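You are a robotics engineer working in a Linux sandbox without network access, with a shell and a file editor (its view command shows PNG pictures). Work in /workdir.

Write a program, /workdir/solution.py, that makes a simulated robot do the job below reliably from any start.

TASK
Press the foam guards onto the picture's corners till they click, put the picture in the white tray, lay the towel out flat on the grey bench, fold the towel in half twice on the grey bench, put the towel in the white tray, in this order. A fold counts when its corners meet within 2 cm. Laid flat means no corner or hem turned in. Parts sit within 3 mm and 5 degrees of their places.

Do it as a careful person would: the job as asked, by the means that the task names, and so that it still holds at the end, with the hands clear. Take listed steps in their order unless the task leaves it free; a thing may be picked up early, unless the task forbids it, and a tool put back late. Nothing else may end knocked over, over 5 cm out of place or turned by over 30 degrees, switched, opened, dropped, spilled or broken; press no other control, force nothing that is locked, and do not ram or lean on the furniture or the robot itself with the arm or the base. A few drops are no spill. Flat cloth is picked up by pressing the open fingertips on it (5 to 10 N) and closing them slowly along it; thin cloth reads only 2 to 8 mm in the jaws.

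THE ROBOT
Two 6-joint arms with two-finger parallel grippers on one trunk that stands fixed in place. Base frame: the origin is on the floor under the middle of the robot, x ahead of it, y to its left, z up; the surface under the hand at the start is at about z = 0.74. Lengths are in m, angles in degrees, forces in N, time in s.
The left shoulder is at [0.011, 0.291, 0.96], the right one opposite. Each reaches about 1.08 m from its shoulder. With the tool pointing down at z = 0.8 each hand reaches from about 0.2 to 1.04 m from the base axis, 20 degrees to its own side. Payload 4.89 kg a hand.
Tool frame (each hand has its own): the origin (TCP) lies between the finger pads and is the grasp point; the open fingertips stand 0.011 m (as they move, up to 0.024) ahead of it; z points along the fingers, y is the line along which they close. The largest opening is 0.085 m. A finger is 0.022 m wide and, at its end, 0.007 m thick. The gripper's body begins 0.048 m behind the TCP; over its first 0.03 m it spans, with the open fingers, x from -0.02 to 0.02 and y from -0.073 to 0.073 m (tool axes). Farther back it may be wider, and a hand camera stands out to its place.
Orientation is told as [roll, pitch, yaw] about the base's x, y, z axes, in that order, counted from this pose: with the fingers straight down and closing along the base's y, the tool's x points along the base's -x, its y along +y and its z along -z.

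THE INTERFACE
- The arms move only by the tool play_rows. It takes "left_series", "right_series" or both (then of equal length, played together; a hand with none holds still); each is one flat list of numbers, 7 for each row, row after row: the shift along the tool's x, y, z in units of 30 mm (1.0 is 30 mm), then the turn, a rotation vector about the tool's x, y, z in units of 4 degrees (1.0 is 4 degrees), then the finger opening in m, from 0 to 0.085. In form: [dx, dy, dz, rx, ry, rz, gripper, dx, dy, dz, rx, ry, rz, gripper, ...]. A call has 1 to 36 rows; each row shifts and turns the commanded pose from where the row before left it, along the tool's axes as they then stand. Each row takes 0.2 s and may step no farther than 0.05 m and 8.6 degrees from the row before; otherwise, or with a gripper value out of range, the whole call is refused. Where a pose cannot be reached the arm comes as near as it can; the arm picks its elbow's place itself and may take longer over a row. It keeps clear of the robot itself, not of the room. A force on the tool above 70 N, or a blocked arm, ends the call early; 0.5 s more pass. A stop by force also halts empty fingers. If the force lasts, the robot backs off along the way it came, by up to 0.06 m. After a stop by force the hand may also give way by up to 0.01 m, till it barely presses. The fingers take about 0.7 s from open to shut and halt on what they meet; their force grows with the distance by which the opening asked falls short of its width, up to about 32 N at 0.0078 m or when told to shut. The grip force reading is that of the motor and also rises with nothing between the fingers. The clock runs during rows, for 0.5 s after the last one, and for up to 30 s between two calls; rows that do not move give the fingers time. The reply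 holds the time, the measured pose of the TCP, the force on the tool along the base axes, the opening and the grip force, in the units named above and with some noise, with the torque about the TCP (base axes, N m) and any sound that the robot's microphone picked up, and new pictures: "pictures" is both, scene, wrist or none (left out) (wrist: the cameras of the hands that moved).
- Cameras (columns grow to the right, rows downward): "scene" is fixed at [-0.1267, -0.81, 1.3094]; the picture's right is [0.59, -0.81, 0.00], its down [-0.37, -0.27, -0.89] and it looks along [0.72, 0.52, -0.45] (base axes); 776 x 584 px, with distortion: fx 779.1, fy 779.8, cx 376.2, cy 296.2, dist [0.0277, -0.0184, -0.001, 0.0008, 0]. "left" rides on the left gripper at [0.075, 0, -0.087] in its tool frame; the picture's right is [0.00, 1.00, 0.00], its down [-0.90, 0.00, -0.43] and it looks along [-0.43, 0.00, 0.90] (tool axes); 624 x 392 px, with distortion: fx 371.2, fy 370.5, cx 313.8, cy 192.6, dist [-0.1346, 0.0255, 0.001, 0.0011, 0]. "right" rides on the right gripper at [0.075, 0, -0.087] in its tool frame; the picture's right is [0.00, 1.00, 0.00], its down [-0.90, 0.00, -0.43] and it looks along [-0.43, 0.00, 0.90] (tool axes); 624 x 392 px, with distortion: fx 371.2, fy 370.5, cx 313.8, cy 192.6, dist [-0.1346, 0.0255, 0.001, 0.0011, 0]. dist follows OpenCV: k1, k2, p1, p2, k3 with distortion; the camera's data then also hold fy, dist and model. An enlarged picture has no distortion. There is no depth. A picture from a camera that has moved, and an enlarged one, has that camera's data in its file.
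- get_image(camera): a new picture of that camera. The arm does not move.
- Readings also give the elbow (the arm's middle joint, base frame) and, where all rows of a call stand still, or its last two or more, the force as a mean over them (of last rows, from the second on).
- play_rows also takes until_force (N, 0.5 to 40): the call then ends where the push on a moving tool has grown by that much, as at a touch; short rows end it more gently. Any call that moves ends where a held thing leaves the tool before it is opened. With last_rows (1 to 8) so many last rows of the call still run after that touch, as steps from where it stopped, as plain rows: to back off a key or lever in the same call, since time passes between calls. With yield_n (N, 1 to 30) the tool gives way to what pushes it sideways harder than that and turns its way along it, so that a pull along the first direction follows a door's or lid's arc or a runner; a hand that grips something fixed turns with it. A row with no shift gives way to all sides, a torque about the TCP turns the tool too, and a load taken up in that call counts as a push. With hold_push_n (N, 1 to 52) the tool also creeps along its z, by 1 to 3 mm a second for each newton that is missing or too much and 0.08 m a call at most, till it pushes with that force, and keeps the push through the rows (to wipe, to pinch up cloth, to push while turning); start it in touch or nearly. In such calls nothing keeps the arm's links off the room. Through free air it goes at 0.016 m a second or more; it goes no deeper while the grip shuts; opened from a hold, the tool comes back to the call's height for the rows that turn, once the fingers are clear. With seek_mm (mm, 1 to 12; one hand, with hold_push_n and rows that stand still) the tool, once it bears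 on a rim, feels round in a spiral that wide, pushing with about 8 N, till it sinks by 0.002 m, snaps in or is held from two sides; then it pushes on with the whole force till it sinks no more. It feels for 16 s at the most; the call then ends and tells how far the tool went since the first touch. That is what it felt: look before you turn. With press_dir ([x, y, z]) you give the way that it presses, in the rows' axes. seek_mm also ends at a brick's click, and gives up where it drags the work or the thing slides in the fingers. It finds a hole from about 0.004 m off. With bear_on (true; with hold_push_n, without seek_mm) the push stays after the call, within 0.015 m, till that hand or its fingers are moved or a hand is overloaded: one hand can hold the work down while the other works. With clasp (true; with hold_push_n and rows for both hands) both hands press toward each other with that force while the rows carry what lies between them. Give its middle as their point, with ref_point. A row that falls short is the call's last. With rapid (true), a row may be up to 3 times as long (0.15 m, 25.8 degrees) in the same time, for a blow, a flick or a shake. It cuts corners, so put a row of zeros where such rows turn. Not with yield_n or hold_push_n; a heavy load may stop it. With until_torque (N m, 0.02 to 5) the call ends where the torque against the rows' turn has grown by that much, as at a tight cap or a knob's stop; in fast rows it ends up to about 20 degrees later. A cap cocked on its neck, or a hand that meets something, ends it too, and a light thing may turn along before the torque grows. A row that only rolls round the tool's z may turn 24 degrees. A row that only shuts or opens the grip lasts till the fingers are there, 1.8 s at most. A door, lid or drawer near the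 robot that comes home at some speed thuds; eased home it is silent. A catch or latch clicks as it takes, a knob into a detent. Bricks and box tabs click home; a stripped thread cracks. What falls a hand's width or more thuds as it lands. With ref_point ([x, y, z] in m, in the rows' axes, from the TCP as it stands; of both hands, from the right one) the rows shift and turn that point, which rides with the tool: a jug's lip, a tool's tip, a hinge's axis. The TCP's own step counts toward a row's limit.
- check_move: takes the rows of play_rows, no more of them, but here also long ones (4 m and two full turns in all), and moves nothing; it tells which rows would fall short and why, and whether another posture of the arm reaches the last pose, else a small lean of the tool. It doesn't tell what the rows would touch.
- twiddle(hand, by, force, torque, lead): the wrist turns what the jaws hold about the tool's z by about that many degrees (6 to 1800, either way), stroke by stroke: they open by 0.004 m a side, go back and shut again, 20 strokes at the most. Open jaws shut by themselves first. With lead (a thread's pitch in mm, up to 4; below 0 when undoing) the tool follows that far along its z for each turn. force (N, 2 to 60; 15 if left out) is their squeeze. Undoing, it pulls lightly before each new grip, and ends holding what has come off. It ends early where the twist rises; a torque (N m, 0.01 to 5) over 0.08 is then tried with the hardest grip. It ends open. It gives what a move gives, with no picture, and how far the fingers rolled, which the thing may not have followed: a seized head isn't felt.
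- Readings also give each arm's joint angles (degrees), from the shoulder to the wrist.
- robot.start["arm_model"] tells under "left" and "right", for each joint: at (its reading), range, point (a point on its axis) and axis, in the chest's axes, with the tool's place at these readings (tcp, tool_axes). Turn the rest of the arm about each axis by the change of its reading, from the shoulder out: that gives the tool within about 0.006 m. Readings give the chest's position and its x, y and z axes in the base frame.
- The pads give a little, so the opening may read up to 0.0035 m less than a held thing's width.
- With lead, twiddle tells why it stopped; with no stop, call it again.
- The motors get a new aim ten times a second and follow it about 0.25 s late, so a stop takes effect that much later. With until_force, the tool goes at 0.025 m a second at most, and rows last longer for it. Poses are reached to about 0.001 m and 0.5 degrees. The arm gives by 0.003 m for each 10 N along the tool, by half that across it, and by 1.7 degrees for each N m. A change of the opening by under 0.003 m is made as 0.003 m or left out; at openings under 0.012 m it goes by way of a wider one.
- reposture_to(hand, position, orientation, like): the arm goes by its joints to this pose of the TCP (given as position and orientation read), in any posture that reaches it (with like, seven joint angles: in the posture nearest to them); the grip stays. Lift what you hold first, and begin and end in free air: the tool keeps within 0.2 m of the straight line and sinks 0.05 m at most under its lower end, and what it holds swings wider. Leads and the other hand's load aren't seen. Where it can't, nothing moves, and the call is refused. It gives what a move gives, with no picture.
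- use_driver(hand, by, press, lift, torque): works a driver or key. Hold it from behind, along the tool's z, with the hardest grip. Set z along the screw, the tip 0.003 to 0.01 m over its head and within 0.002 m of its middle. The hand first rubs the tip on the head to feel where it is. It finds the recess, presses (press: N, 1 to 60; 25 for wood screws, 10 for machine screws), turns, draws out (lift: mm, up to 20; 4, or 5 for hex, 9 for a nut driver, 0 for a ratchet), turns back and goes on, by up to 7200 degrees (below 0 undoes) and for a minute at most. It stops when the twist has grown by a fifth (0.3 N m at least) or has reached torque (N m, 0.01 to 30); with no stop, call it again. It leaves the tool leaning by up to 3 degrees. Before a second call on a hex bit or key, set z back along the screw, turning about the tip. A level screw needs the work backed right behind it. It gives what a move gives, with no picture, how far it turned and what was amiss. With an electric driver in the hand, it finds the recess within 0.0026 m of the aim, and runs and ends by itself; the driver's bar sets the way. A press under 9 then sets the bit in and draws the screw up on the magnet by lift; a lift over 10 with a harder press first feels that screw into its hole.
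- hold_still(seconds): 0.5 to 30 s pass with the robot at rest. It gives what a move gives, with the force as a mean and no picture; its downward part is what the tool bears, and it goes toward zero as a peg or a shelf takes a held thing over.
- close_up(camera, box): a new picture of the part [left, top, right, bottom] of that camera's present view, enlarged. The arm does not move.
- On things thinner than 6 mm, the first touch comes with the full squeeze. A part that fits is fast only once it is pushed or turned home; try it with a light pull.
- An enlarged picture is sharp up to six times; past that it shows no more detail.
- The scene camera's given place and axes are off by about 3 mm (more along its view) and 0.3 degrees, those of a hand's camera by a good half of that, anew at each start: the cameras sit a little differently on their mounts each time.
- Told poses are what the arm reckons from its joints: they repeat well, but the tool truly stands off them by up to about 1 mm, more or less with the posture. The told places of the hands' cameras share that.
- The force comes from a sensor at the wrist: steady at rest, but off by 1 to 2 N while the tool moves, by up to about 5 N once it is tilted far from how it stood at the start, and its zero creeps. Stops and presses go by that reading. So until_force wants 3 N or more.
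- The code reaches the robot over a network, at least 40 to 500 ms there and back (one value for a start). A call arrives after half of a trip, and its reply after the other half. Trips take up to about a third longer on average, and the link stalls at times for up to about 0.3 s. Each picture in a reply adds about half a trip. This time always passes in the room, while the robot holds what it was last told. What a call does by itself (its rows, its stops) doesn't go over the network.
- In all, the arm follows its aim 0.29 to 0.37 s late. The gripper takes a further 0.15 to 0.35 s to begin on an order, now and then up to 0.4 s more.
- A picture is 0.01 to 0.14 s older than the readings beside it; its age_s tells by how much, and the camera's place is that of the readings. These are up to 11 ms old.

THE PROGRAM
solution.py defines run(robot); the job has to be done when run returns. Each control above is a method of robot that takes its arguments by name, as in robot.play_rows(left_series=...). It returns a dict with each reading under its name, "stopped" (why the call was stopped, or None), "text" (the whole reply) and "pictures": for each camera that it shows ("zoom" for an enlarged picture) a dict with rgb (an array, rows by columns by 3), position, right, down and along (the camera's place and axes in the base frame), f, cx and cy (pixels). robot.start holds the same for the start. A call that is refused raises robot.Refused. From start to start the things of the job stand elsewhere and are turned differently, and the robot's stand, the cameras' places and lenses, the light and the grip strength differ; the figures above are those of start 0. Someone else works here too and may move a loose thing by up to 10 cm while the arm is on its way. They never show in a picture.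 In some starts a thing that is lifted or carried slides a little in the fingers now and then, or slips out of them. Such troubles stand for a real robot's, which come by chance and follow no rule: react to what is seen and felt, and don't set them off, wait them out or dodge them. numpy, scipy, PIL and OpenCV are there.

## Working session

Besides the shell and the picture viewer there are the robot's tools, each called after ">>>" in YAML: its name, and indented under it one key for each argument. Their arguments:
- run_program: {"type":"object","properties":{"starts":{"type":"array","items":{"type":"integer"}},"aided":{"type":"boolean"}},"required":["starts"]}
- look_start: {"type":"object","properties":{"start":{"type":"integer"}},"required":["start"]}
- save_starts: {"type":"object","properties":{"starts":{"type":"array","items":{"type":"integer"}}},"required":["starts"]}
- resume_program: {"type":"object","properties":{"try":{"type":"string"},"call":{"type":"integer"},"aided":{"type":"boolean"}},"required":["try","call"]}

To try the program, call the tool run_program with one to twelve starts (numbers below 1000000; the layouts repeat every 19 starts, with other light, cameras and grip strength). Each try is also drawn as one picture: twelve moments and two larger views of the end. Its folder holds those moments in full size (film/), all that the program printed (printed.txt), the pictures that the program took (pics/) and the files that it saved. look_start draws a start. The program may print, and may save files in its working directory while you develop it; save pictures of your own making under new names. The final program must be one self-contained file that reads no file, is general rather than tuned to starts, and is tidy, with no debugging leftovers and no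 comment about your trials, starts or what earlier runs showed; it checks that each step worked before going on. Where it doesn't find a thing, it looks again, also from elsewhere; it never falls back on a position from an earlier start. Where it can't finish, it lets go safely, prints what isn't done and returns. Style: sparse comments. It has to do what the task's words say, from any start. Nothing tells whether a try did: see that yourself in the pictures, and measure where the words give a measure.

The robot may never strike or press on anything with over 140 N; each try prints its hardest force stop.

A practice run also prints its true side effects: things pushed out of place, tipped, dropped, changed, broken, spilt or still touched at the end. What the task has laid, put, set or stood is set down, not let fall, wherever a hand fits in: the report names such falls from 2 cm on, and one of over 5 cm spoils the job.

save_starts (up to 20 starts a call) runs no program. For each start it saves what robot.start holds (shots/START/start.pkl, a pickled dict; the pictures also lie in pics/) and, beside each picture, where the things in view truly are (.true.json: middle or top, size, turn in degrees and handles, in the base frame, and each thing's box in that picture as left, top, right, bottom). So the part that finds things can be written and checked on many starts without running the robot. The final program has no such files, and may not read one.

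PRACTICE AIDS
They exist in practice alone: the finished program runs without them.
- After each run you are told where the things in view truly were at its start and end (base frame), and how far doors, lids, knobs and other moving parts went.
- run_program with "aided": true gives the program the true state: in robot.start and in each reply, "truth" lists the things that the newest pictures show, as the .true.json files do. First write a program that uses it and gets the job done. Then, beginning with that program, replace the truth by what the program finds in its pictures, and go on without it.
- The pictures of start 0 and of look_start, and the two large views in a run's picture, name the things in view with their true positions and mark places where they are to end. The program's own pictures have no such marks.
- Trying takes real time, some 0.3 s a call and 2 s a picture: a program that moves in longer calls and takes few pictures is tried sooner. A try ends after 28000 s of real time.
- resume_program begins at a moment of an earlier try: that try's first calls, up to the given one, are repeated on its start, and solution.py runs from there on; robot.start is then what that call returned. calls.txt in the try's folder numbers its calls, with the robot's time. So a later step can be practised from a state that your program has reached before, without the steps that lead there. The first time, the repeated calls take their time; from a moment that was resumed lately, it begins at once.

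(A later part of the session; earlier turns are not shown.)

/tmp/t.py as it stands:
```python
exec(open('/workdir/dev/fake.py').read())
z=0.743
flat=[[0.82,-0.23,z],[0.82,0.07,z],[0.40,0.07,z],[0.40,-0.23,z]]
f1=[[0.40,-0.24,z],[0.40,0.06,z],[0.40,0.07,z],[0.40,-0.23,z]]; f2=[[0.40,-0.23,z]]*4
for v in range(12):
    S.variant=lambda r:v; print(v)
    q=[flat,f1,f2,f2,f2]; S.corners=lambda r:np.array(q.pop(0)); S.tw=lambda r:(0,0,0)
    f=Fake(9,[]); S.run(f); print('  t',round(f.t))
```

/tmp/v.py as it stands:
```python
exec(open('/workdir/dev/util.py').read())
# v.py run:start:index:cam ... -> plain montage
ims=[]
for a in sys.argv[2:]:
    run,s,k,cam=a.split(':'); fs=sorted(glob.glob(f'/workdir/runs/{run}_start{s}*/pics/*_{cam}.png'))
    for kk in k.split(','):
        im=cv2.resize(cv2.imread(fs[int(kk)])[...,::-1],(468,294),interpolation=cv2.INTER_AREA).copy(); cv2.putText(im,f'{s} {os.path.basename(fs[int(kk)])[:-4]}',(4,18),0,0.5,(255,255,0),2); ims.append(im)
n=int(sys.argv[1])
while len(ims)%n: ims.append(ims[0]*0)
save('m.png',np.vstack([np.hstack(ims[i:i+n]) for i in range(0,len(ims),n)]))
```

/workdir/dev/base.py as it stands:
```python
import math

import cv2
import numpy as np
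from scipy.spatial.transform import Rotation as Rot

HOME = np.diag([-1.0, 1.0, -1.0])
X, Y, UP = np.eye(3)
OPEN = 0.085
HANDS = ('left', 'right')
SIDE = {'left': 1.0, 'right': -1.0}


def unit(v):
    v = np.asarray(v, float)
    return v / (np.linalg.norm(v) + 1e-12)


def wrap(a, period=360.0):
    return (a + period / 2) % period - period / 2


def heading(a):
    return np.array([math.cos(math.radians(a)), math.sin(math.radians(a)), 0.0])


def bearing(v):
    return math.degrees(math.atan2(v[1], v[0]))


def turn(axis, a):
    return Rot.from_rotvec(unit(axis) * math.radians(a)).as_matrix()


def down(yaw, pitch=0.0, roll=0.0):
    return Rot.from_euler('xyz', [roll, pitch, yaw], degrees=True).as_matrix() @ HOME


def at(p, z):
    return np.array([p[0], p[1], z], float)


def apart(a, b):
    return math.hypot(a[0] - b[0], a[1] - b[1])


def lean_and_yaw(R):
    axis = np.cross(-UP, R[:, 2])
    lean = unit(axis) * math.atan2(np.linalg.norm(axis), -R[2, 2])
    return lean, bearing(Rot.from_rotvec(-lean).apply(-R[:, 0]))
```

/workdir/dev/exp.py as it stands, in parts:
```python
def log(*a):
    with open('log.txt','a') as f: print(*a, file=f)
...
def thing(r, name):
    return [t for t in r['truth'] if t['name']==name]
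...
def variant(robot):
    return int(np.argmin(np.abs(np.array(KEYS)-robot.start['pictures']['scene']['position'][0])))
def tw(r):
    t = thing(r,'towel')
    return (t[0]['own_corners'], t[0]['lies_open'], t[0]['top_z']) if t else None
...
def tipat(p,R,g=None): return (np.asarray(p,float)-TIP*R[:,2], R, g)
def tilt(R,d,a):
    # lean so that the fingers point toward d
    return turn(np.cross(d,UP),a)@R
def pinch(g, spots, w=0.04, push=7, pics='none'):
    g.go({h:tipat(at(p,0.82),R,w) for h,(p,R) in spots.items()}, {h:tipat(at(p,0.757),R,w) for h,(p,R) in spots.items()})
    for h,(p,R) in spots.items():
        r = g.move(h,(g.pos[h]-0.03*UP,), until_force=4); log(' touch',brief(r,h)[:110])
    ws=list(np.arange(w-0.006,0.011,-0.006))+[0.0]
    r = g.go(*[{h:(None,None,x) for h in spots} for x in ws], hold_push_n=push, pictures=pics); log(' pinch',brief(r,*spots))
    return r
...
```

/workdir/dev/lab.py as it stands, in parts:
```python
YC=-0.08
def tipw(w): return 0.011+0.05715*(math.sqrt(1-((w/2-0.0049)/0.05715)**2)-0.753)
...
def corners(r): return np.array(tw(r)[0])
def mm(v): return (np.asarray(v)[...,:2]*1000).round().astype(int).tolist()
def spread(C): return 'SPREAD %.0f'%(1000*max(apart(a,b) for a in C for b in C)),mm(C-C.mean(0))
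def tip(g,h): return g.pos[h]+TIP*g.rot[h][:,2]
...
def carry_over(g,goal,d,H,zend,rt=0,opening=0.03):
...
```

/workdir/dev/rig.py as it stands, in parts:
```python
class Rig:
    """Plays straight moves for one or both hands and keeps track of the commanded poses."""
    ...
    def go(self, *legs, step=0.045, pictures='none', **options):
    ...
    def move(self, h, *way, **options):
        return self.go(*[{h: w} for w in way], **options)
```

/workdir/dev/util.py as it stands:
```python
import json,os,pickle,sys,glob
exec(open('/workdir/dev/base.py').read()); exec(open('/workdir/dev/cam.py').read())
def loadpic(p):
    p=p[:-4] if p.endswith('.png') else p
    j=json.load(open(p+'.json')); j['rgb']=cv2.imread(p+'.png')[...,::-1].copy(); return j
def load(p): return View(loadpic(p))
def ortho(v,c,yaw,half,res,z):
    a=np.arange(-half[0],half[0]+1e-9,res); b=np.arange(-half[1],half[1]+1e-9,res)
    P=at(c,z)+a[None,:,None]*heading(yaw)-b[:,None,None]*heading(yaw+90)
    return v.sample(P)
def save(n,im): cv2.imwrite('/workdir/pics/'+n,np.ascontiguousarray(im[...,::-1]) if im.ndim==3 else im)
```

View /workdir/pics/m.png

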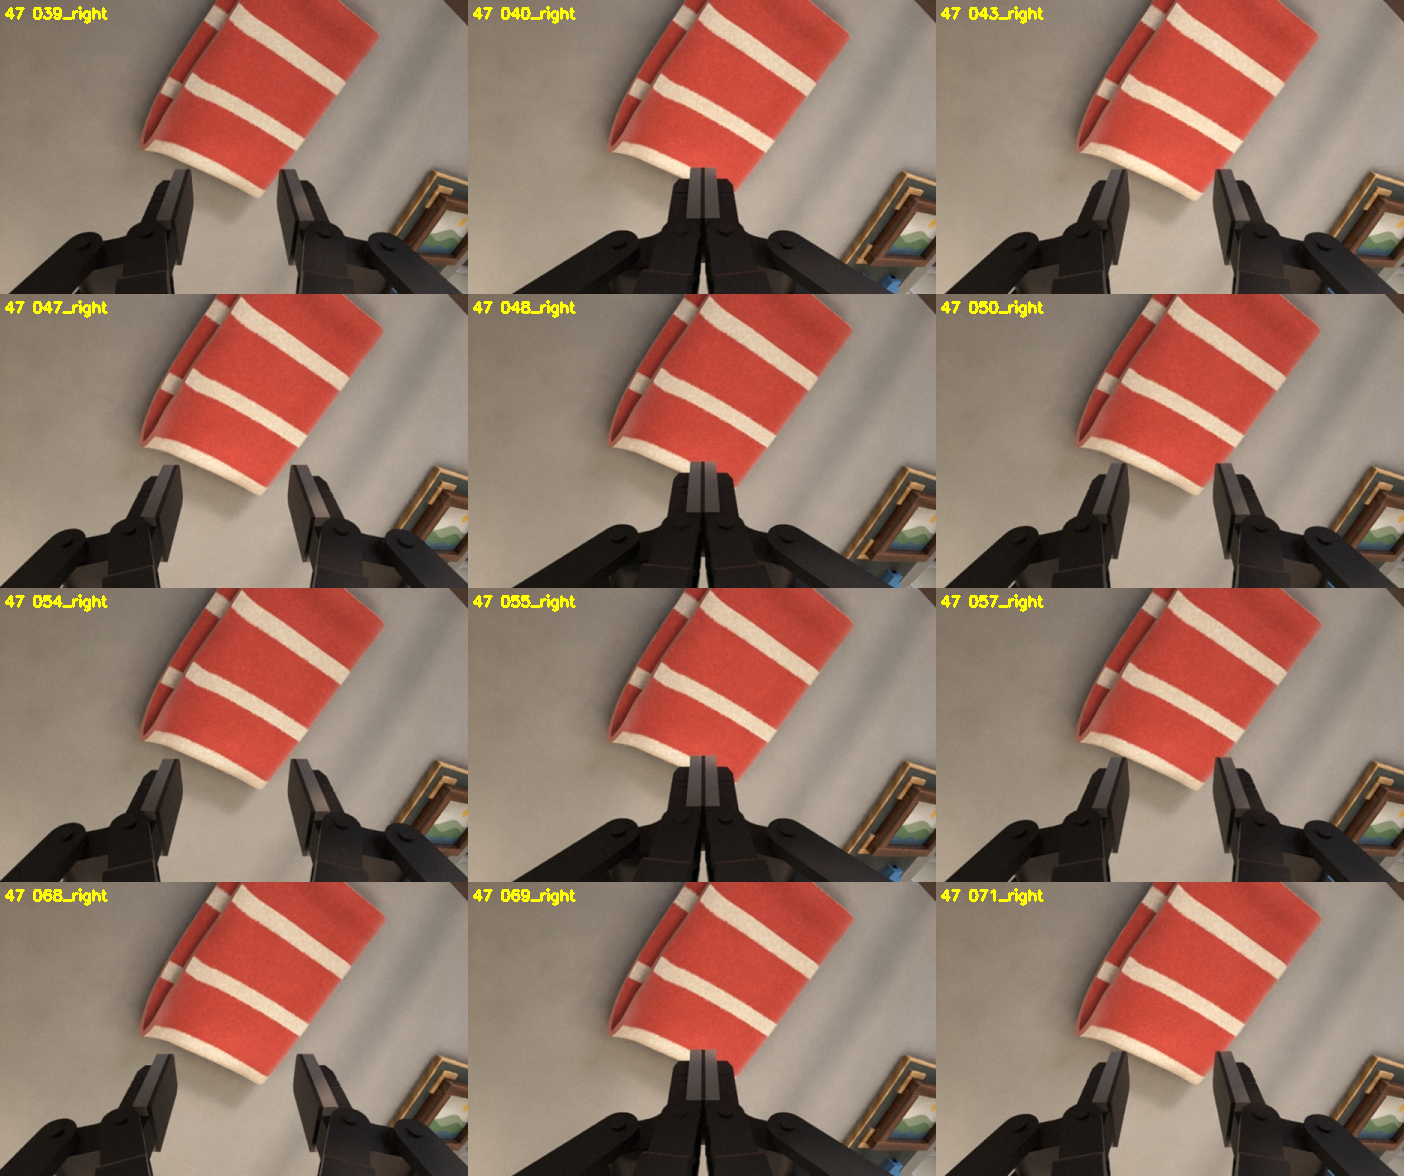

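>>> resume_program:
  try: "013_start47"
  call: 24
  aided: true

```text
start 47: the program ran to its end; ended at 142 s after 31 calls; force stops 0; side effects: none; picture: runs/015_start47/film.png
truly, at the start (base frame, m): corner guard middle [0.774, 0.004, 0.763], turned 96.0 degrees; corner guard middle [0.699, -0.004, 0.763], turned 96.0 degrees; corner guard middle [0.764, 0.103, 0.763], turned 96.0 degrees; corner guard middle [0.688, 0.095, 0.763], turned 96.0 degrees; picture middle [0.566, 0.032, 0.764], turned 96.0 degrees; white tray top [0.516, -0.661, 0.744], turned -94.0 degrees; towel middle [0.536, -0.218, 0.761], its own corners [[0.495, -0.244, 0.743], [0.578, -0.324, 0.743], [0.561, -0.082, 0.743], [0.383, -0.206, 0.743]], 29% lying open; grey bench top [0.72, -0.32, 0.74], turned -90.0 degrees; picture board middle [0.644, 0.04, 0.749], turned 96.0 degrees; white tray middle [0.516, -0.661, 0.767], turned -94.0 degrees
truly, at the end (base frame, m): corner guard middle [0.77, 0.23, 0.763], turned 92.0 degrees; corner guard middle [0.696, 0.227, 0.763], turned 95.0 degrees; picture middle [0.567, 0.268, 0.764], turned 96.0 degrees; towel middle [0.494, -0.161, 0.752], its own corners [[0.394, -0.227, 0.749], [0.39, -0.227, 0.755], [0.39, -0.211, 0.763], [0.395, -0.232, 0.743]], 26% lying open; grey bench top [0.72, -0.32, 0.74], turned -90.0 degrees; picture board middle [0.644, 0.275, 0.749], turned 96.0 degrees
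```

```bash
cd /workdir; cut -c1-220 runs/015_start47/log.txt; python3 /tmp/v.py 3 015:47:-15,-14,-13,-12,-11,-10,-9,-8,-7,-3,-2,-1:right
```

```text
START SPREAD 13 [[-2, -1], [-2, -5], [3, 8], [0, -3]]
 pinch [(0.0085, 4.3, [410, -178], np.float64(0.7525))] None
 up 0.0082 [[-12.0, -35.0, 3.0], [-12.0, -43.0, 16.0], [-6.0, -33.0, 19.0], [-52.0, -46.0, -67.0]]
MOVED (30, 40, 7, 20, 1) (0.26, 0.771) SPREAD 15 [[1, 3], [-3, -5], [-1, 9], [2, -7]] CHANGE [[3, 3], [-1, 0], [-4, 1], [2, -4]]
 pinch [(0.0095, 5.4, [423, -178], np.float64(0.751))] None
 up 0.0088 [[-17.0, -35.0, 7.0], [-29.0, -33.0, 12.0], [-7.0, -32.0, 37.0], [-24.0, -39.0, 2.0]]
MOVED (40, 50, 7, 20, 1) (0.26, 0.774) SPREAD 16 [[3, -1], [-3, -3], [-1, 10], [2, -6]] CHANGE [[2, -4], [-1, 2], [-1, 2], [-1, 1]]
 pinch [(0.0082, 0.5, [422, -180], np.float64(0.7568))] None
 up 0.0082 [[-20.0, -38.0, 5.0], [-24.0, -36.0, 15.0], [-7.0, -28.0, 32.0], [-23.0, -38.0, -1.0]]
MOVED (40, 50, 7, 30, 1) (0.26, 0.771) SPREAD 15 [[2, -2], [-3, -2], [0, 10], [2, -5]] CHANGE [[-1, -1], [0, 1], [1, 0], [0, 1]]
 pinch [(0.0075, 1.3, [416, -182], np.float64(0.7595))] None
 up 0.0071 [[-20.0, -37.0, -1.0], [-19.0, -39.0, 8.0], [-11.0, -31.0, 21.0], [-23.0, -40.0, -9.0]]
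MOVED (30, 40, 5, 30, 1) (0.26, 0.771) SPREAD 18 [[2, -2], [-2, -3], [-2, 11], [4, -7]] CHANGE [[0, 1], [1, 0], [-2, 1], [2, -1]]
 pinch [(0.0122, 8.9, [436, -182], np.float64(0.7484))] None
 up 0.0116 [[-20.0, -37.0, 5.0], [-22.0, -39.0, 11.0], [-5.0, -27.0, 45.0], [-32.0, -27.0, 0.0]]
MOVED (45, 55, 10, 15, 1) (0.26, 0.771) SPREAD 22 [[2, -3], [-2, -3], [-2, 13], [3, -8]] CHANGE [[0, -1], [0, 0], [0, 3], [-1, -1]]
```

View /workdir/pics/m.png

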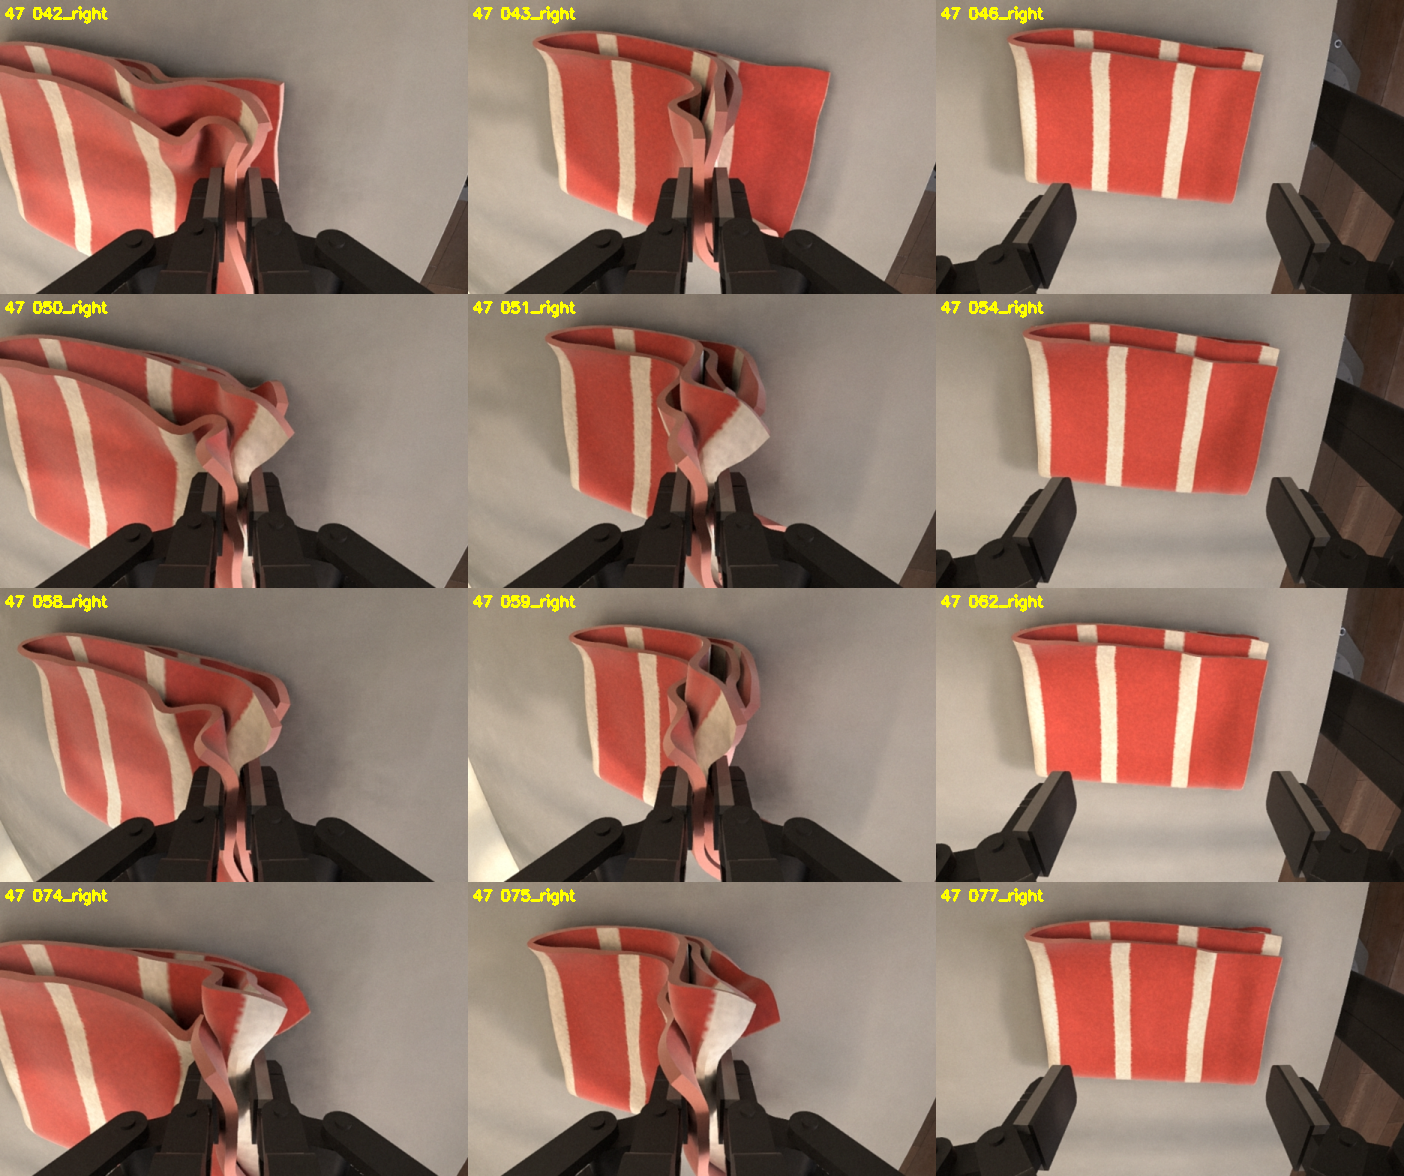

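```bash
cd /workdir; cat >> dev/lab.py <<'E'
def scoop(g,spots,dep,m,push,tl,layers,via=0.82,pictures='none'):
    t=math.radians(tl); dep/=1000; w=(dep+m/1000)/math.cos(t); Rs={h:tilt(R,-n,tl) for h,(p,n,R) in spots.items()}
    def zI(x): return 0.74+max(0.002*layers,(x+0.007)*math.sin(t))
    def P(h,x,z):
        p,n,_=spots[h]; return at(p-n*dep,z)+(n*math.cos(t)-UP*math.sin(t))*x/2-tipw(x)*Rs[h][:,2]
    z0=max(zI(w)+0.004,0.74+0.0055*layers+0.002)
    g.go({h:(P(h,w,via),Rs[h],w) for h in spots},{h:(P(h,w,z0),) for h in spots}|{'step':0.03})
    ws=list(np.linspace(w,0.012,int((w-0.012)/0.004)+1)[1:]); legs=[{h:() for h in spots}|{'rows':6}]
    for x,x0 in zip(ws+[0.0,0.0],[w]+ws+[0.002*layers+0.002]): legs.append({h:(P(h,x0,zI(x0)+z0-zI(w)),None,x) for h in spots})
    r=g.go(*legs,hold_push_n=push,pictures=pictures); log(' scoop',(dep,m,push,tl),[(r[h+'_finger_gap'],r[h+'_force'][2],float(round(tip(g,h)[2],4))) for h in spots],r['stopped'] or '')
def flat3(g,robot,sweep):
    C = np.array(thing(robot.start,'towel')[0]['own_corners']); m = np.array(thing(robot.start,'towel')[0]['centre'])
    e = unit(at(C[2]-C[3],0)); n = np.cross(e, UP)
    if n@(m-C[2])<0: n=-n
    R = down(wrap(bearing(e)-90,180))
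    pinch(g,{'left':(C[2]-e*0.022+n*0.010,R),'right':(C[3]+e*0.022+n*0.010,R)})
    def P(x,z,w,a=0,gr=None,**k): return {**{h:tipat([x,YC+SIDE[h]*w/2,z],tilt(down(0),X,a),gr) for h in HANDS},**k}
    g.go({h:(at(g.pos[h],0.95),) for h in HANDS}, P(0.6,1.17,0.18))
    r=g.go(P(0.6,1.17,0.27), until_force=3)
    w=g.pos['left'][1]-g.pos['right'][1]-0.003; log('taut',round(w,3))
    g.go(P(0.92,1.17,w,45,step=0.03),dict(P(0.92,1.17,w,45),rows=4),P(0.47,0.79,w,0,step=0.025),P(0.41,0.750,w,0,step=0.02))
    if sweep==1:
        g.go(P(0.41,0.750,w+0.02,0,0.03,rows=3),P(0.41,0.746,w+0.04,0,0.03),P(0.41,0.746,0.33,0,0.03,step=0.01))
    elif sweep==2:
        g.go(P(0.41,0.750,w+0.03,0,0.04,rows=3),P(0.41,0.744,w+0.04,0,0.04),P(0.41,0.744,0.36,0,0.04,step=0.01))
    elif sweep==3:
        g.go(P(0.41,0.77,w,0),P(0.41,0.77,w+0.05,0,0.05,rows=3))
    else: g.go(P(0.41,0.752,w,0,0.04,rows=3))
    g.go({h:(at(g.pos[h],0.85),) for h in HANDS})
def prelude3(g,robot,sweep):
    B=thing(robot.start,'picture')[0]; p=np.array(B['centre'])-0.056*heading(B['yaw']+90); R=down(wrap(B['yaw'],180))
    g.move('left',(at(p,0.85),R,0.034),(at(p,0.80),)); r=g.move('left',(at(p,0.775),),until_force=4)
    g.move('left',(g.pos['left']+0.002*UP,),(None,None,0.0))
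    g.go({'left':(g.pos['left']+0.24*Y-0.001*UP,)},step=0.025)
    g.move('left',(None,None,0.034),(at(g.pos['left'],0.95),))
    flat3(g,robot,sweep)
E
cat > dev/e13.py <<'E'
P1,P2,P3,P4,P5,P6=(30,10,7,0),(35,10,7,0),(35,10,7,4),(42,10,7,0),(42,10,7,4),(50,-10,7,0)
Q1,Q2,Q3=(35,12,8,8),(35,12,8,13),(42,12,8,10)
H1,H2,H3=(42,12,7,22),(42,12,7,28),(35,12,7,26)
V=[(0,P6,P1,Q1,H1),(1,P5,P2,Q2,H2),(2,P4,P3,Q3,H3),(3,P3,P4,Q1,H2),(0,P2,P5,Q2,H3),(1,P1,P6,Q3,H1),
   (2,P6,P1,Q2,H1),(3,P5,P2,Q3,H2),(0,P4,P3,Q1,H3),(1,P3,P4,Q2,H2),(2,P2,P5,Q3,H3),(3,P1,P6,Q1,H1)]
def run(robot):
    g = Rig(robot); v=variant(robot); sweep,P0,P,Q,H=V[v]; log('V',v,V[v]); rng=np.random.default_rng(v); N=lambda:at(rng.normal(0,0.001,2),0)
    prelude3(g,robot,sweep)
    r=g.go({'left':(np.array([0.62,YC+0.14,1.0]),down(-90),OPEN),'right':(np.array([0.62,YC-0.14,1.0]),down(90),OPEN)},pictures='wrist'); C=corners(r); log('FLAT',mm(C),tw(r)[1:],'hem %.0f'%(1000*apart(C[2],C[3])))
    for trial in (P0,P):
        e=unit(at(C[1]-C[0],0)); n=np.cross(e,UP); f=unit(at(C[2]-C[3],0)); d=np.cross(UP,f); y=bearing(n); b=0.02
        scoop(g,{'left':(C[1]-e*b+N(),n,down(y-90)),'right':(C[0]+e*b+N(),n,down(y+90))},*trial,1); s={h:tip(g,h) for h in HANDS}
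        if trial is P: break
        r=g.go({h:(g.pos[h]+0.05*UP-0.01*n,) for h in HANDS},step=0.02,pictures='wrist'); D=corners(r); log(' TRY',trial,[(r[h+'_finger_gap'],((D[i]-tip(g,h))*1000).round().tolist()) for h,i in (('left',1),('right',0))])
        g.go({h:tipat(at(s[h],0.752),g.rot[h]) for h in HANDS},step=0.02)
        r=g.go({h:(g.pos[h]+0.012*n,None,0.04) for h in HANDS}|{'rows':3},{h:(g.pos[h]+0.02*n+0.04*UP,) for h in HANDS},{h:(at(g.pos[h],0.87),None,OPEN) for h in HANDS},pictures='wrist'); C=corners(r)
    over=P[0]/1000-0.001
    r=carry_over(g,{'left':C[2]-f*(b+0.010)-d*over,'right':C[3]+f*b-d*over},d,0.125,0.755)
    D=corners(r); log('FOLD1',tw(r)[1:],'ERR',mm(D[1]-D[2]),mm(D[0]-D[3]),'STILL',mm(D[2:]-C[2:])); C=D
    if apart(C[1],C[2])>0.05 or apart(C[0],C[3])>0.05: return
    u=unit(at(C[2]-C[3],0)); e=np.cross(u,UP); y=bearing(e); Rs={'left':tilt(down(y),e,9),'right':tilt(down(y),-e,9)}
    g.go({'left':(np.array([0.42,0.12,0.92]),Rs['left']),'right':(np.array([0.62,-0.18,0.92]),Rs['right'])})
    A=C[2]+u*max(0,(C[1]-C[2])@u); b={'left':0.02+max(0,(C[1]-C[2])@e),'right':0.178}
    scoop(g,{h:(A+e*b[h]+N(),u,Rs[h]) for h in HANDS},*Q,2,0.84)
    r=carry_over(g,{h:C[3]+e*b[h]+u*(Q[0]/1000-0.012) for h in HANDS},-u,0.09,0.764,Q[3])
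    D=corners(r); log('FOLD2',tw(r)[1:],*spread(D),'REL3',mm(D-D[3]),'STILL',mm(D[[0,3]]-C[[0,3]])); C=D
    if max(apart(a,b) for a in C for b in C)>0.06: return
    g.move('left',(np.array([0.45,0.25,1.0]),down(0)))
    for k in range(2):
        h='right'; p=at([C[:,0].min(),C[:,1].mean()+(0.04,0.06)[(k+v)%2]],0); g.move(h,(at(p,0.93),down(90)))
        scoop(g,{h:(p,-X,down(90))},*H,4); s=tip(g,h); R=g.rot[h]
        def T(x,z): return tipat(at(s+X*x,z),R)
        g.move(h,T(0.015,0.79),T(0.14,0.93),T(0.17,1.0),step=0.025)
        g.move(h,(g.pos[h]-0.15*Y,),(g.pos[h],),(),(),step=0.03,pictures='wrist')
        g.move(h,T(0.19,0.95),T(0.15,0.90),T(0.03,0.79),T(0.0,0.764),step=0.02)
        r=g.move(h,(g.pos[h]-0.01*X,None,0.04),(),(),(g.pos[h]-0.02*X+0.04*UP,),(at(g.pos[h]+0.05*X,0.93),down(90),OPEN),step=0.03,pictures='wrist')
        D=corners(r); log('MOVED',(k+v)%2,tw(r)[1:],spread(D)[0],'CHANGE',mm((D-D.mean(0))-(C-C.mean(0))),mm(D.mean(0)-C.mean(0))); C=D
        if max(apart(a,b) for a in C for b in C)>0.06: return
E
cat dev/base.py dev/cam.py dev/kin.py dev/rig.py dev/exp.py dev/lab.py dev/e13.py > solution.py
sed -i 's/q=\[flat,f1/q=[flat,flat,flat,f1/' /tmp/t.py; python3 /tmp/t.py | tr '\n' ' '
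```

```text
0   t 114 1   t 116 2   t 116 3   t 115 4   t 114 5   t 114 6   t 115 7   t 116 8   t 114 9   t 116 10   t 115 11   t 113 
```

>>> run_program:
  starts: [9,28,47,66,85,104,123,142,161,180,199,218]
  aided: true

```text
start 9: the program ran to its end; ended at 137 s after 45 calls; force stops 0; side effects: none; picture: runs/016_start9/film.png
truly, at the start (base frame, m): corner guard middle [0.774, 0.004, 0.763], turned 96.0 degrees; corner guard middle [0.699, -0.004, 0.763], turned 96.0 degrees; corner guard middle [0.764, 0.103, 0.763], turned 96.0 degrees; corner guard middle [0.688, 0.095, 0.763], turned 96.0 degrees; picture middle [0.566, 0.032, 0.764], turned 96.0 degrees; white tray top [0.516, -0.661, 0.744], turned -94.0 degrees; towel middle [0.536, -0.218, 0.761], its own corners [[0.495, -0.244, 0.743], [0.578, -0.324, 0.743], [0.561, -0.082, 0.743], [0.383, -0.206, 0.743]], 29% lying open; grey bench top [0.72, -0.32, 0.74], turned -90.0 degrees; picture board middle [0.644, 0.04, 0.749], turned 96.0 degrees; white tray middle [0.516, -0.661, 0.767], turned -94.0 degrees
truly, at the end (base frame, m): corner guard middle [0.696, 0.229, 0.763], turned 93.0 degrees; picture middle [0.568, 0.27, 0.764], turned 96.0 degrees; towel middle [0.463, -0.148, 0.755], its own corners [[0.4, -0.222, 0.752], [0.389, -0.224, 0.757], [0.365, -0.215, 0.775], [0.404, -0.212, 0.743]], 25% lying open; grey bench top [0.72, -0.32, 0.74], turned -90.0 degrees; picture board middle [0.645, 0.276, 0.749], turned 96.0 degrees

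start 28: the program ran to its end; ended at 157 s after 45 calls; force stops 0; side effects: none; picture: runs/016_start28/film.png
truly, at the start (base frame, m): corner guard middle [0.774, 0.004, 0.763], turned 96.0 degrees; corner guard middle [0.699, -0.004, 0.763], turned 96.0 degrees; corner guard middle [0.764, 0.104, 0.763], turned 96.0 degrees; corner guard middle [0.688, 0.096, 0.763], turned 96.0 degrees; picture middle [0.566, 0.032, 0.764], turned 96.0 degrees; white tray top [0.516, -0.66, 0.744], turned -94.0 degrees; towel middle [0.536, -0.218, 0.761], its own corners [[0.495, -0.244, 0.743], [0.578, -0.324, 0.743], [0.562, -0.082, 0.743], [0.383, -0.206, 0.743]], 29% lying open; grey bench top [0.72, -0.32, 0.74], turned -90.0 degrees; picture board middle [0.644, 0.04, 0.749], turned 96.0 degrees; white tray middle [0.516, -0.66, 0.767], turned -94.0 degrees
truly, at the end (base frame, m): corner guard middle [0.771, 0.231, 0.763], turned 94.0 degrees; corner guard middle [0.696, 0.228, 0.763], turned 94.0 degrees; corner guard middle [0.765, 0.33, 0.763], turned 93.0 degrees; corner guard middle [0.689, 0.327, 0.763], turned 93.0 degrees; picture middle [0.567, 0.269, 0.764], turned 96.0 degrees; towel middle [0.484, -0.146, 0.753], its own corners [[0.392, -0.212, 0.749], [0.377, -0.215, 0.75], [0.378, -0.193, 0.764], [0.381, -0.205, 0.744]], 26% lying open; grey bench top [0.72, -0.32, 0.74], turned -90.0 degrees; picture board middle [0.644, 0.276, 0.749], turned 96.0 degrees

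start 47: the program ran to its end; ended at 138 s after 45 calls; force stops 0; side effects: none; picture: runs/016_start47/film.png
truly, at the start (base frame, m): corner guard middle [0.774, 0.004, 0.763], turned 96.0 degrees; corner guard middle [0.699, -0.004, 0.763], turned 96.0 degrees; corner guard middle [0.764, 0.103, 0.763], turned 96.0 degrees; corner guard middle [0.688, 0.095, 0.763], turned 96.0 degrees; picture middle [0.566, 0.032, 0.764], turned 96.0 degrees; white tray top [0.516, -0.661, 0.744], turned -94.0 degrees; towel middle [0.536, -0.218, 0.761], its own corners [[0.495, -0.244, 0.743], [0.578, -0.324, 0.743], [0.561, -0.082, 0.743], [0.383, -0.206, 0.743]], 29% lying open; grey bench top [0.72, -0.32, 0.74], turned -90.0 degrees; picture board middle [0.644, 0.04, 0.749], turned 96.0 degrees; white tray middle [0.516, -0.661, 0.767], turned -94.0 degrees
truly, at the end (base frame, m): picture middle [0.567, 0.269, 0.764], turned 96.0 degrees; towel middle [0.473, -0.13, 0.752], its own corners [[0.383, -0.201, 0.747], [0.373, -0.208, 0.755], [0.37, -0.192, 0.763], [0.37, -0.189, 0.743]], 27% lying open; grey bench top [0.72, -0.32, 0.74], turned -90.0 degrees; picture board middle [0.644, 0.276, 0.749], turned 96.0 degrees

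start 66: the program ran to its end; ended at 145 s after 45 calls; force stops 0; side effects: none; picture: runs/016_start66/film.png
truly, at the start (base frame, m): corner guard middle [0.774, 0.004, 0.763], turned 96.0 degrees; corner guard middle [0.699, -0.004, 0.763], turned 96.0 degrees; corner guard middle [0.764, 0.104, 0.763], turned 96.0 degrees; corner guard middle [0.688, 0.096, 0.763], turned 96.0 degrees; picture middle [0.566, 0.032, 0.764], turned 96.0 degrees; white tray top [0.516, -0.66, 0.744], turned -94.0 degrees; towel middle [0.536, -0.218, 0.761], its own corners [[0.495, -0.244, 0.743], [0.578, -0.324, 0.743], [0.562, -0.082, 0.743], [0.383, -0.206, 0.743]], 29% lying open; grey bench top [0.72, -0.32, 0.74], turned -90.0 degrees; picture board middle [0.644, 0.04, 0.749], turned 96.0 degrees; white tray middle [0.516, -0.66, 0.767], turned -94.0 degrees
truly, at the end (base frame, m): corner guard middle [0.773, 0.238, 0.763], turned 95.0 degrees; corner guard middle [0.697, 0.231, 0.763], turned 95.0 degrees; picture middle [0.566, 0.27, 0.764], turned 96.0 degrees; towel middle [0.484, -0.166, 0.752], its own corners [[0.385, -0.227, 0.748], [0.375, -0.231, 0.755], [0.371, -0.222, 0.76], [0.375, -0.212, 0.744]], 27% lying open; grey bench top [0.72, -0.32, 0.74], turned -90.0 degrees; picture board middle [0.643, 0.277, 0.749], turned 96.0 degrees

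start 85: the program ran to its end; ended at 147 s after 45 calls; force stops 0; side effects: none; picture: runs/016_start85/film.png
truly, at the start (base frame, m): corner guard middle [0.774, 0.004, 0.763], turned 96.0 degrees; corner guard middle [0.699, -0.004, 0.763], turned 96.0 degrees; corner guard middle [0.764, 0.103, 0.763], turned 96.0 degrees; corner guard middle [0.688, 0.095, 0.763], turned 96.0 degrees; picture middle [0.566, 0.032, 0.764], turned 96.0 degrees; white tray top [0.516, -0.661, 0.744], turned -94.0 degrees; towel middle [0.536, -0.218, 0.761], its own corners [[0.495, -0.244, 0.743], [0.578, -0.324, 0.743], [0.561, -0.082, 0.743], [0.383, -0.206, 0.743]], 29% lying open; grey bench top [0.72, -0.32, 0.74], turned -90.0 degrees; picture board middle [0.644, 0.04, 0.749], turned 96.0 degrees; white tray middle [0.516, -0.661, 0.767], turned -94.0 degrees
truly, at the end (base frame, m): corner guard middle [0.773, 0.236, 0.763], turned 94.0 degrees; corner guard middle [0.698, 0.23, 0.763], turned 95.0 degrees; corner guard middle [0.765, 0.335, 0.763], turned 94.0 degrees; corner guard middle [0.689, 0.329, 0.763], turned 94.0 degrees; picture middle [0.567, 0.27, 0.764], turned 96.0 degrees; white tray top [0.516, -0.661, 0.744], turned -94.0 degrees; towel middle [0.476, -0.155, 0.754], its own corners [[0.377, -0.217, 0.745], [0.375, -0.224, 0.751], [0.373, -0.209, 0.76], [0.376, -0.142, 0.743]], 26% lying open; grey bench top [0.72, -0.32, 0.74], turned -90.0 degrees; picture board middle [0.645, 0.277, 0.749], turned 96.0 degrees

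start 104: the program ran to its end; ended at 73 s after 25 calls; force stops 0; side effects: none; picture: runs/016_start104/film.png
truly, at the start (base frame, m): corner guard middle [0.774, 0.004, 0.763], turned 96.0 degrees; corner guard middle [0.699, -0.004, 0.763], turned 96.0 degrees; corner guard middle [0.764, 0.104, 0.763], turned 96.0 degrees; corner guard middle [0.688, 0.096, 0.763], turned 96.0 degrees; picture middle [0.566, 0.032, 0.764], turned 96.0 degrees; white tray top [0.516, -0.66, 0.744], turned -94.0 degrees; towel middle [0.536, -0.218, 0.761], its own corners [[0.495, -0.244, 0.743], [0.578, -0.324, 0.743], [0.562, -0.082, 0.743], [0.383, -0.206, 0.743]], 29% lying open; grey bench top [0.72, -0.32, 0.74], turned -90.0 degrees; picture board middle [0.644, 0.04, 0.749], turned 96.0 degrees; white tray middle [0.516, -0.66, 0.767], turned -94.0 degrees
truly, at the end (base frame, m): corner guard middle [0.773, 0.234, 0.763], turned 94.0 degrees; corner guard middle [0.698, 0.229, 0.763], turned 94.0 degrees; picture middle [0.568, 0.269, 0.764], turned 96.0 degrees; towel middle [0.494, -0.073, 0.747], its own corners [[0.449, -0.215, 0.758], [0.455, 0.07, 0.77], [0.404, 0.082, 0.743], [0.385, -0.213, 0.744]], 50% lying open; grey bench top [0.72, -0.32, 0.74], turned -90.0 degrees; picture board middle [0.645, 0.276, 0.749], turned 95.0 degrees

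start 123: the program ran to its end; ended at 149 s after 45 calls; force stops 0; side effects: none; picture: runs/016_start123/film.png
truly, at the start (base frame, m): corner guard middle [0.774, 0.004, 0.763], turned 96.0 degrees; corner guard middle [0.699, -0.004, 0.763], turned 96.0 degrees; corner guard middle [0.764, 0.103, 0.763], turned 96.0 degrees; corner guard middle [0.688, 0.095, 0.763], turned 96.0 degrees; picture middle [0.566, 0.032, 0.764], turned 96.0 degrees; white tray top [0.516, -0.661, 0.744], turned -94.0 degrees; towel middle [0.536, -0.218, 0.761], its own corners [[0.495, -0.244, 0.743], [0.578, -0.324, 0.743], [0.561, -0.082, 0.743], [0.383, -0.206, 0.743]], 29% lying open; grey bench top [0.72, -0.32, 0.74], turned -90.0 degrees; picture board middle [0.644, 0.04, 0.749], turned 96.0 degrees; white tray middle [0.516, -0.661, 0.767], turned -94.0 degrees
truly, at the end (base frame, m): corner guard middle [0.772, 0.234, 0.763], turned 95.0 degrees; corner guard middle [0.697, 0.229, 0.763], turned 94.0 degrees; picture middle [0.567, 0.269, 0.764], turned 96.0 degrees; towel middle [0.465, -0.14, 0.752], its own corners [[0.379, -0.216, 0.748], [0.356, -0.205, 0.748], [0.357, -0.19, 0.763], [0.362, -0.206, 0.743]], 27% lying open; grey bench top [0.72, -0.32, 0.74], turned -90.0 degrees; picture board middle [0.644, 0.276, 0.749], turned 95.0 degrees

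start 142: the program ran to its end; ended at 149 s after 45 calls; force stops 0; side effects: none; picture: runs/016_start142/film.png
truly, at the start (base frame, m): corner guard middle [0.774, 0.004, 0.763], turned 96.0 degrees; corner guard middle [0.699, -0.004, 0.763], turned 96.0 degrees; corner guard middle [0.764, 0.104, 0.763], turned 96.0 degrees; corner guard middle [0.688, 0.096, 0.763], turned 96.0 degrees; picture middle [0.566, 0.032, 0.764], turned 96.0 degrees; white tray top [0.516, -0.66, 0.744], turned -94.0 degrees; towel middle [0.536, -0.218, 0.761], its own corners [[0.495, -0.244, 0.743], [0.578, -0.324, 0.743], [0.562, -0.082, 0.743], [0.383, -0.206, 0.743]], 29% lying open; grey bench top [0.72, -0.32, 0.74], turned -90.0 degrees; picture board middle [0.644, 0.04, 0.749], turned 96.0 degrees; white tray middle [0.516, -0.66, 0.767], turned -94.0 degrees
truly, at the end (base frame, m): corner guard middle [0.774, 0.24, 0.763], turned 95.0 degrees; corner guard middle [0.699, 0.233, 0.763], turned 95.0 degrees; corner guard middle [0.765, 0.34, 0.763], turned 95.0 degrees; corner guard middle [0.689, 0.333, 0.763], turned 95.0 degrees; picture middle [0.567, 0.271, 0.764], turned 96.0 degrees; towel middle [0.484, -0.157, 0.752], its own corners [[0.387, -0.219, 0.749], [0.377, -0.222, 0.757], [0.373, -0.211, 0.76], [0.378, -0.207, 0.743]], 27% lying open; grey bench top [0.72, -0.32, 0.74], turned -90.0 degrees; picture board middle [0.645, 0.278, 0.749], turned 96.0 degrees

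start 161: the program ran to its end; ended at 148 s after 45 calls; force stops 0; side effects: none; picture: runs/016_start161/film.png
truly, at the start (base frame, m): corner guard middle [0.774, 0.004, 0.763], turned 96.0 degrees; corner guard middle [0.699, -0.004, 0.763], turned 96.0 degrees; corner guard middle [0.764, 0.104, 0.763], turned 96.0 degrees; corner guard middle [0.688, 0.096, 0.763], turned 96.0 degrees; picture middle [0.566, 0.032, 0.764], turned 96.0 degrees; white tray top [0.516, -0.66, 0.744], turned -94.0 degrees; towel middle [0.536, -0.218, 0.761], its own corners [[0.495, -0.244, 0.743], [0.578, -0.324, 0.743], [0.562, -0.082, 0.743], [0.383, -0.206, 0.743]], 29% lying open; grey bench top [0.72, -0.32, 0.74], turned -90.0 degrees; picture board middle [0.644, 0.04, 0.749], turned 96.0 degrees; white tray middle [0.516, -0.66, 0.767], turned -94.0 degrees
truly, at the end (base frame, m): corner guard middle [0.773, 0.237, 0.763], turned 95.0 degrees; corner guard middle [0.697, 0.231, 0.763], turned 95.0 degrees; corner guard middle [0.764, 0.336, 0.763], turned 95.0 degrees; corner guard middle [0.688, 0.33, 0.763], turned 95.0 degrees; picture middle [0.565, 0.269, 0.764], turned 96.0 degrees; white tray top [0.516, -0.66, 0.744], turned -94.0 degrees; towel middle [0.482, -0.153, 0.755], its own corners [[0.382, -0.217, 0.743], [0.367, -0.237, 0.743], [0.356, -0.211, 0.754], [0.478, -0.176, 0.743]], 30% lying open; grey bench top [0.72, -0.32, 0.74], turned -90.0 degrees; picture board middle [0.643, 0.276, 0.749], turned 95.0 degrees

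start 180: the program ran to its end; ended at 143 s after 45 calls; force stops 0; side effects: none; picture: runs/016_start180/film.png
truly, at the start (base frame, m): corner guard middle [0.774, 0.004, 0.763], turned 96.0 degrees; corner guard middle [0.699, -0.004, 0.763], turned 96.0 degrees; corner guard middle [0.764, 0.103, 0.763], turned 96.0 degrees; corner guard middle [0.688, 0.095, 0.763], turned 96.0 degrees; picture middle [0.566, 0.032, 0.764], turned 96.0 degrees; white tray top [0.516, -0.661, 0.744], turned -94.0 degrees; towel middle [0.536, -0.218, 0.761], its own corners [[0.495, -0.244, 0.743], [0.578, -0.324, 0.743], [0.561, -0.082, 0.743], [0.383, -0.206, 0.743]], 29% lying open; grey bench top [0.72, -0.32, 0.74], turned -90.0 degrees; picture board middle [0.644, 0.04, 0.749], turned 96.0 degrees; white tray middle [0.516, -0.661, 0.767], turned -94.0 degrees
truly, at the end (base frame, m): corner guard middle [0.698, 0.231, 0.763], turned 95.0 degrees; picture middle [0.567, 0.27, 0.764], turned 96.0 degrees; towel middle [0.493, -0.157, 0.752], its own corners [[0.393, -0.222, 0.747], [0.39, -0.224, 0.755], [0.376, -0.197, 0.755], [0.384, -0.207, 0.744]], 27% lying open; grey bench top [0.72, -0.32, 0.74], turned -90.0 degrees; picture board middle [0.644, 0.277, 0.749], turned 95.0 degrees

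start 199: the program ran to its end; ended at 139 s after 45 calls; force stops 0; side effects: none; picture: runs/016_start199/film.png
truly, at the start (base frame, m): corner guard middle [0.774, 0.004, 0.763], turned 96.0 degrees; corner guard middle [0.699, -0.004, 0.763], turned 96.0 degrees; corner guard middle [0.764, 0.103, 0.763], turned 96.0 degrees; corner guard middle [0.688, 0.095, 0.763], turned 96.0 degrees; picture middle [0.566, 0.032, 0.764], turned 96.0 degrees; white tray top [0.516, -0.661, 0.744], turned -94.0 degrees; towel middle [0.536, -0.218, 0.761], its own corners [[0.495, -0.244, 0.743], [0.578, -0.324, 0.743], [0.561, -0.082, 0.743], [0.383, -0.206, 0.743]], 29% lying open; grey bench top [0.72, -0.32, 0.74], turned -90.0 degrees; picture board middle [0.644, 0.04, 0.749], turned 96.0 degrees; white tray middle [0.516, -0.661, 0.767], turned -94.0 degrees
truly, at the end (base frame, m): corner guard middle [0.772, 0.233, 0.763], turned 94.0 degrees; corner guard middle [0.697, 0.229, 0.763], turned 95.0 degrees; corner guard middle [0.765, 0.332, 0.763], turned 94.0 degrees; corner guard middle [0.69, 0.327, 0.763], turned 94.0 degrees; picture middle [0.567, 0.269, 0.764], turned 96.0 degrees; white tray top [0.516, -0.661, 0.744], turned -94.0 degrees; towel middle [0.484, -0.192, 0.755], its own corners [[0.379, -0.263, 0.743], [0.369, -0.263, 0.754], [0.363, -0.242, 0.756], [0.499, -0.222, 0.748]], 28% lying open; grey bench top [0.72, -0.32, 0.74], turned -90.0 degrees; picture board middle [0.644, 0.276, 0.749], turned 96.0 degrees

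start 218: the program ran to its end; ended at 152 s after 45 calls; force stops 0; side effects: none; picture: runs/016_start218/film.png
truly, at the start (base frame, m): corner guard middle [0.774, 0.004, 0.763], turned 96.0 degrees; corner guard middle [0.699, -0.004, 0.763], turned 96.0 degrees; corner guard middle [0.764, 0.104, 0.763], turned 96.0 degrees; corner guard middle [0.688, 0.096, 0.763], turned 96.0 degrees; picture middle [0.566, 0.032, 0.764], turned 96.0 degrees; white tray top [0.516, -0.66, 0.744], turned -94.0 degrees; towel middle [0.536, -0.218, 0.761], its own corners [[0.495, -0.244, 0.743], [0.578, -0.324, 0.743], [0.562, -0.082, 0.743], [0.383, -0.206, 0.743]], 29% lying open; grey bench top [0.72, -0.32, 0.74], turned -90.0 degrees; picture board middle [0.644, 0.04, 0.749], turned 96.0 degrees; white tray middle [0.516, -0.66, 0.767], turned -94.0 degrees
truly, at the end (base frame, m): corner guard middle [0.699, 0.232, 0.763], turned 96.0 degrees; picture middle [0.567, 0.27, 0.764], turned 96.0 degrees; towel middle [0.498, -0.159, 0.752], its own corners [[0.39, -0.217, 0.743], [0.387, -0.221, 0.75], [0.388, -0.208, 0.759], [0.411, -0.22, 0.743]], 27% lying open; grey bench top [0.72, -0.32, 0.74], turned -90.0 degrees; picture board middle [0.645, 0.277, 0.749], turned 96.0 degrees
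```

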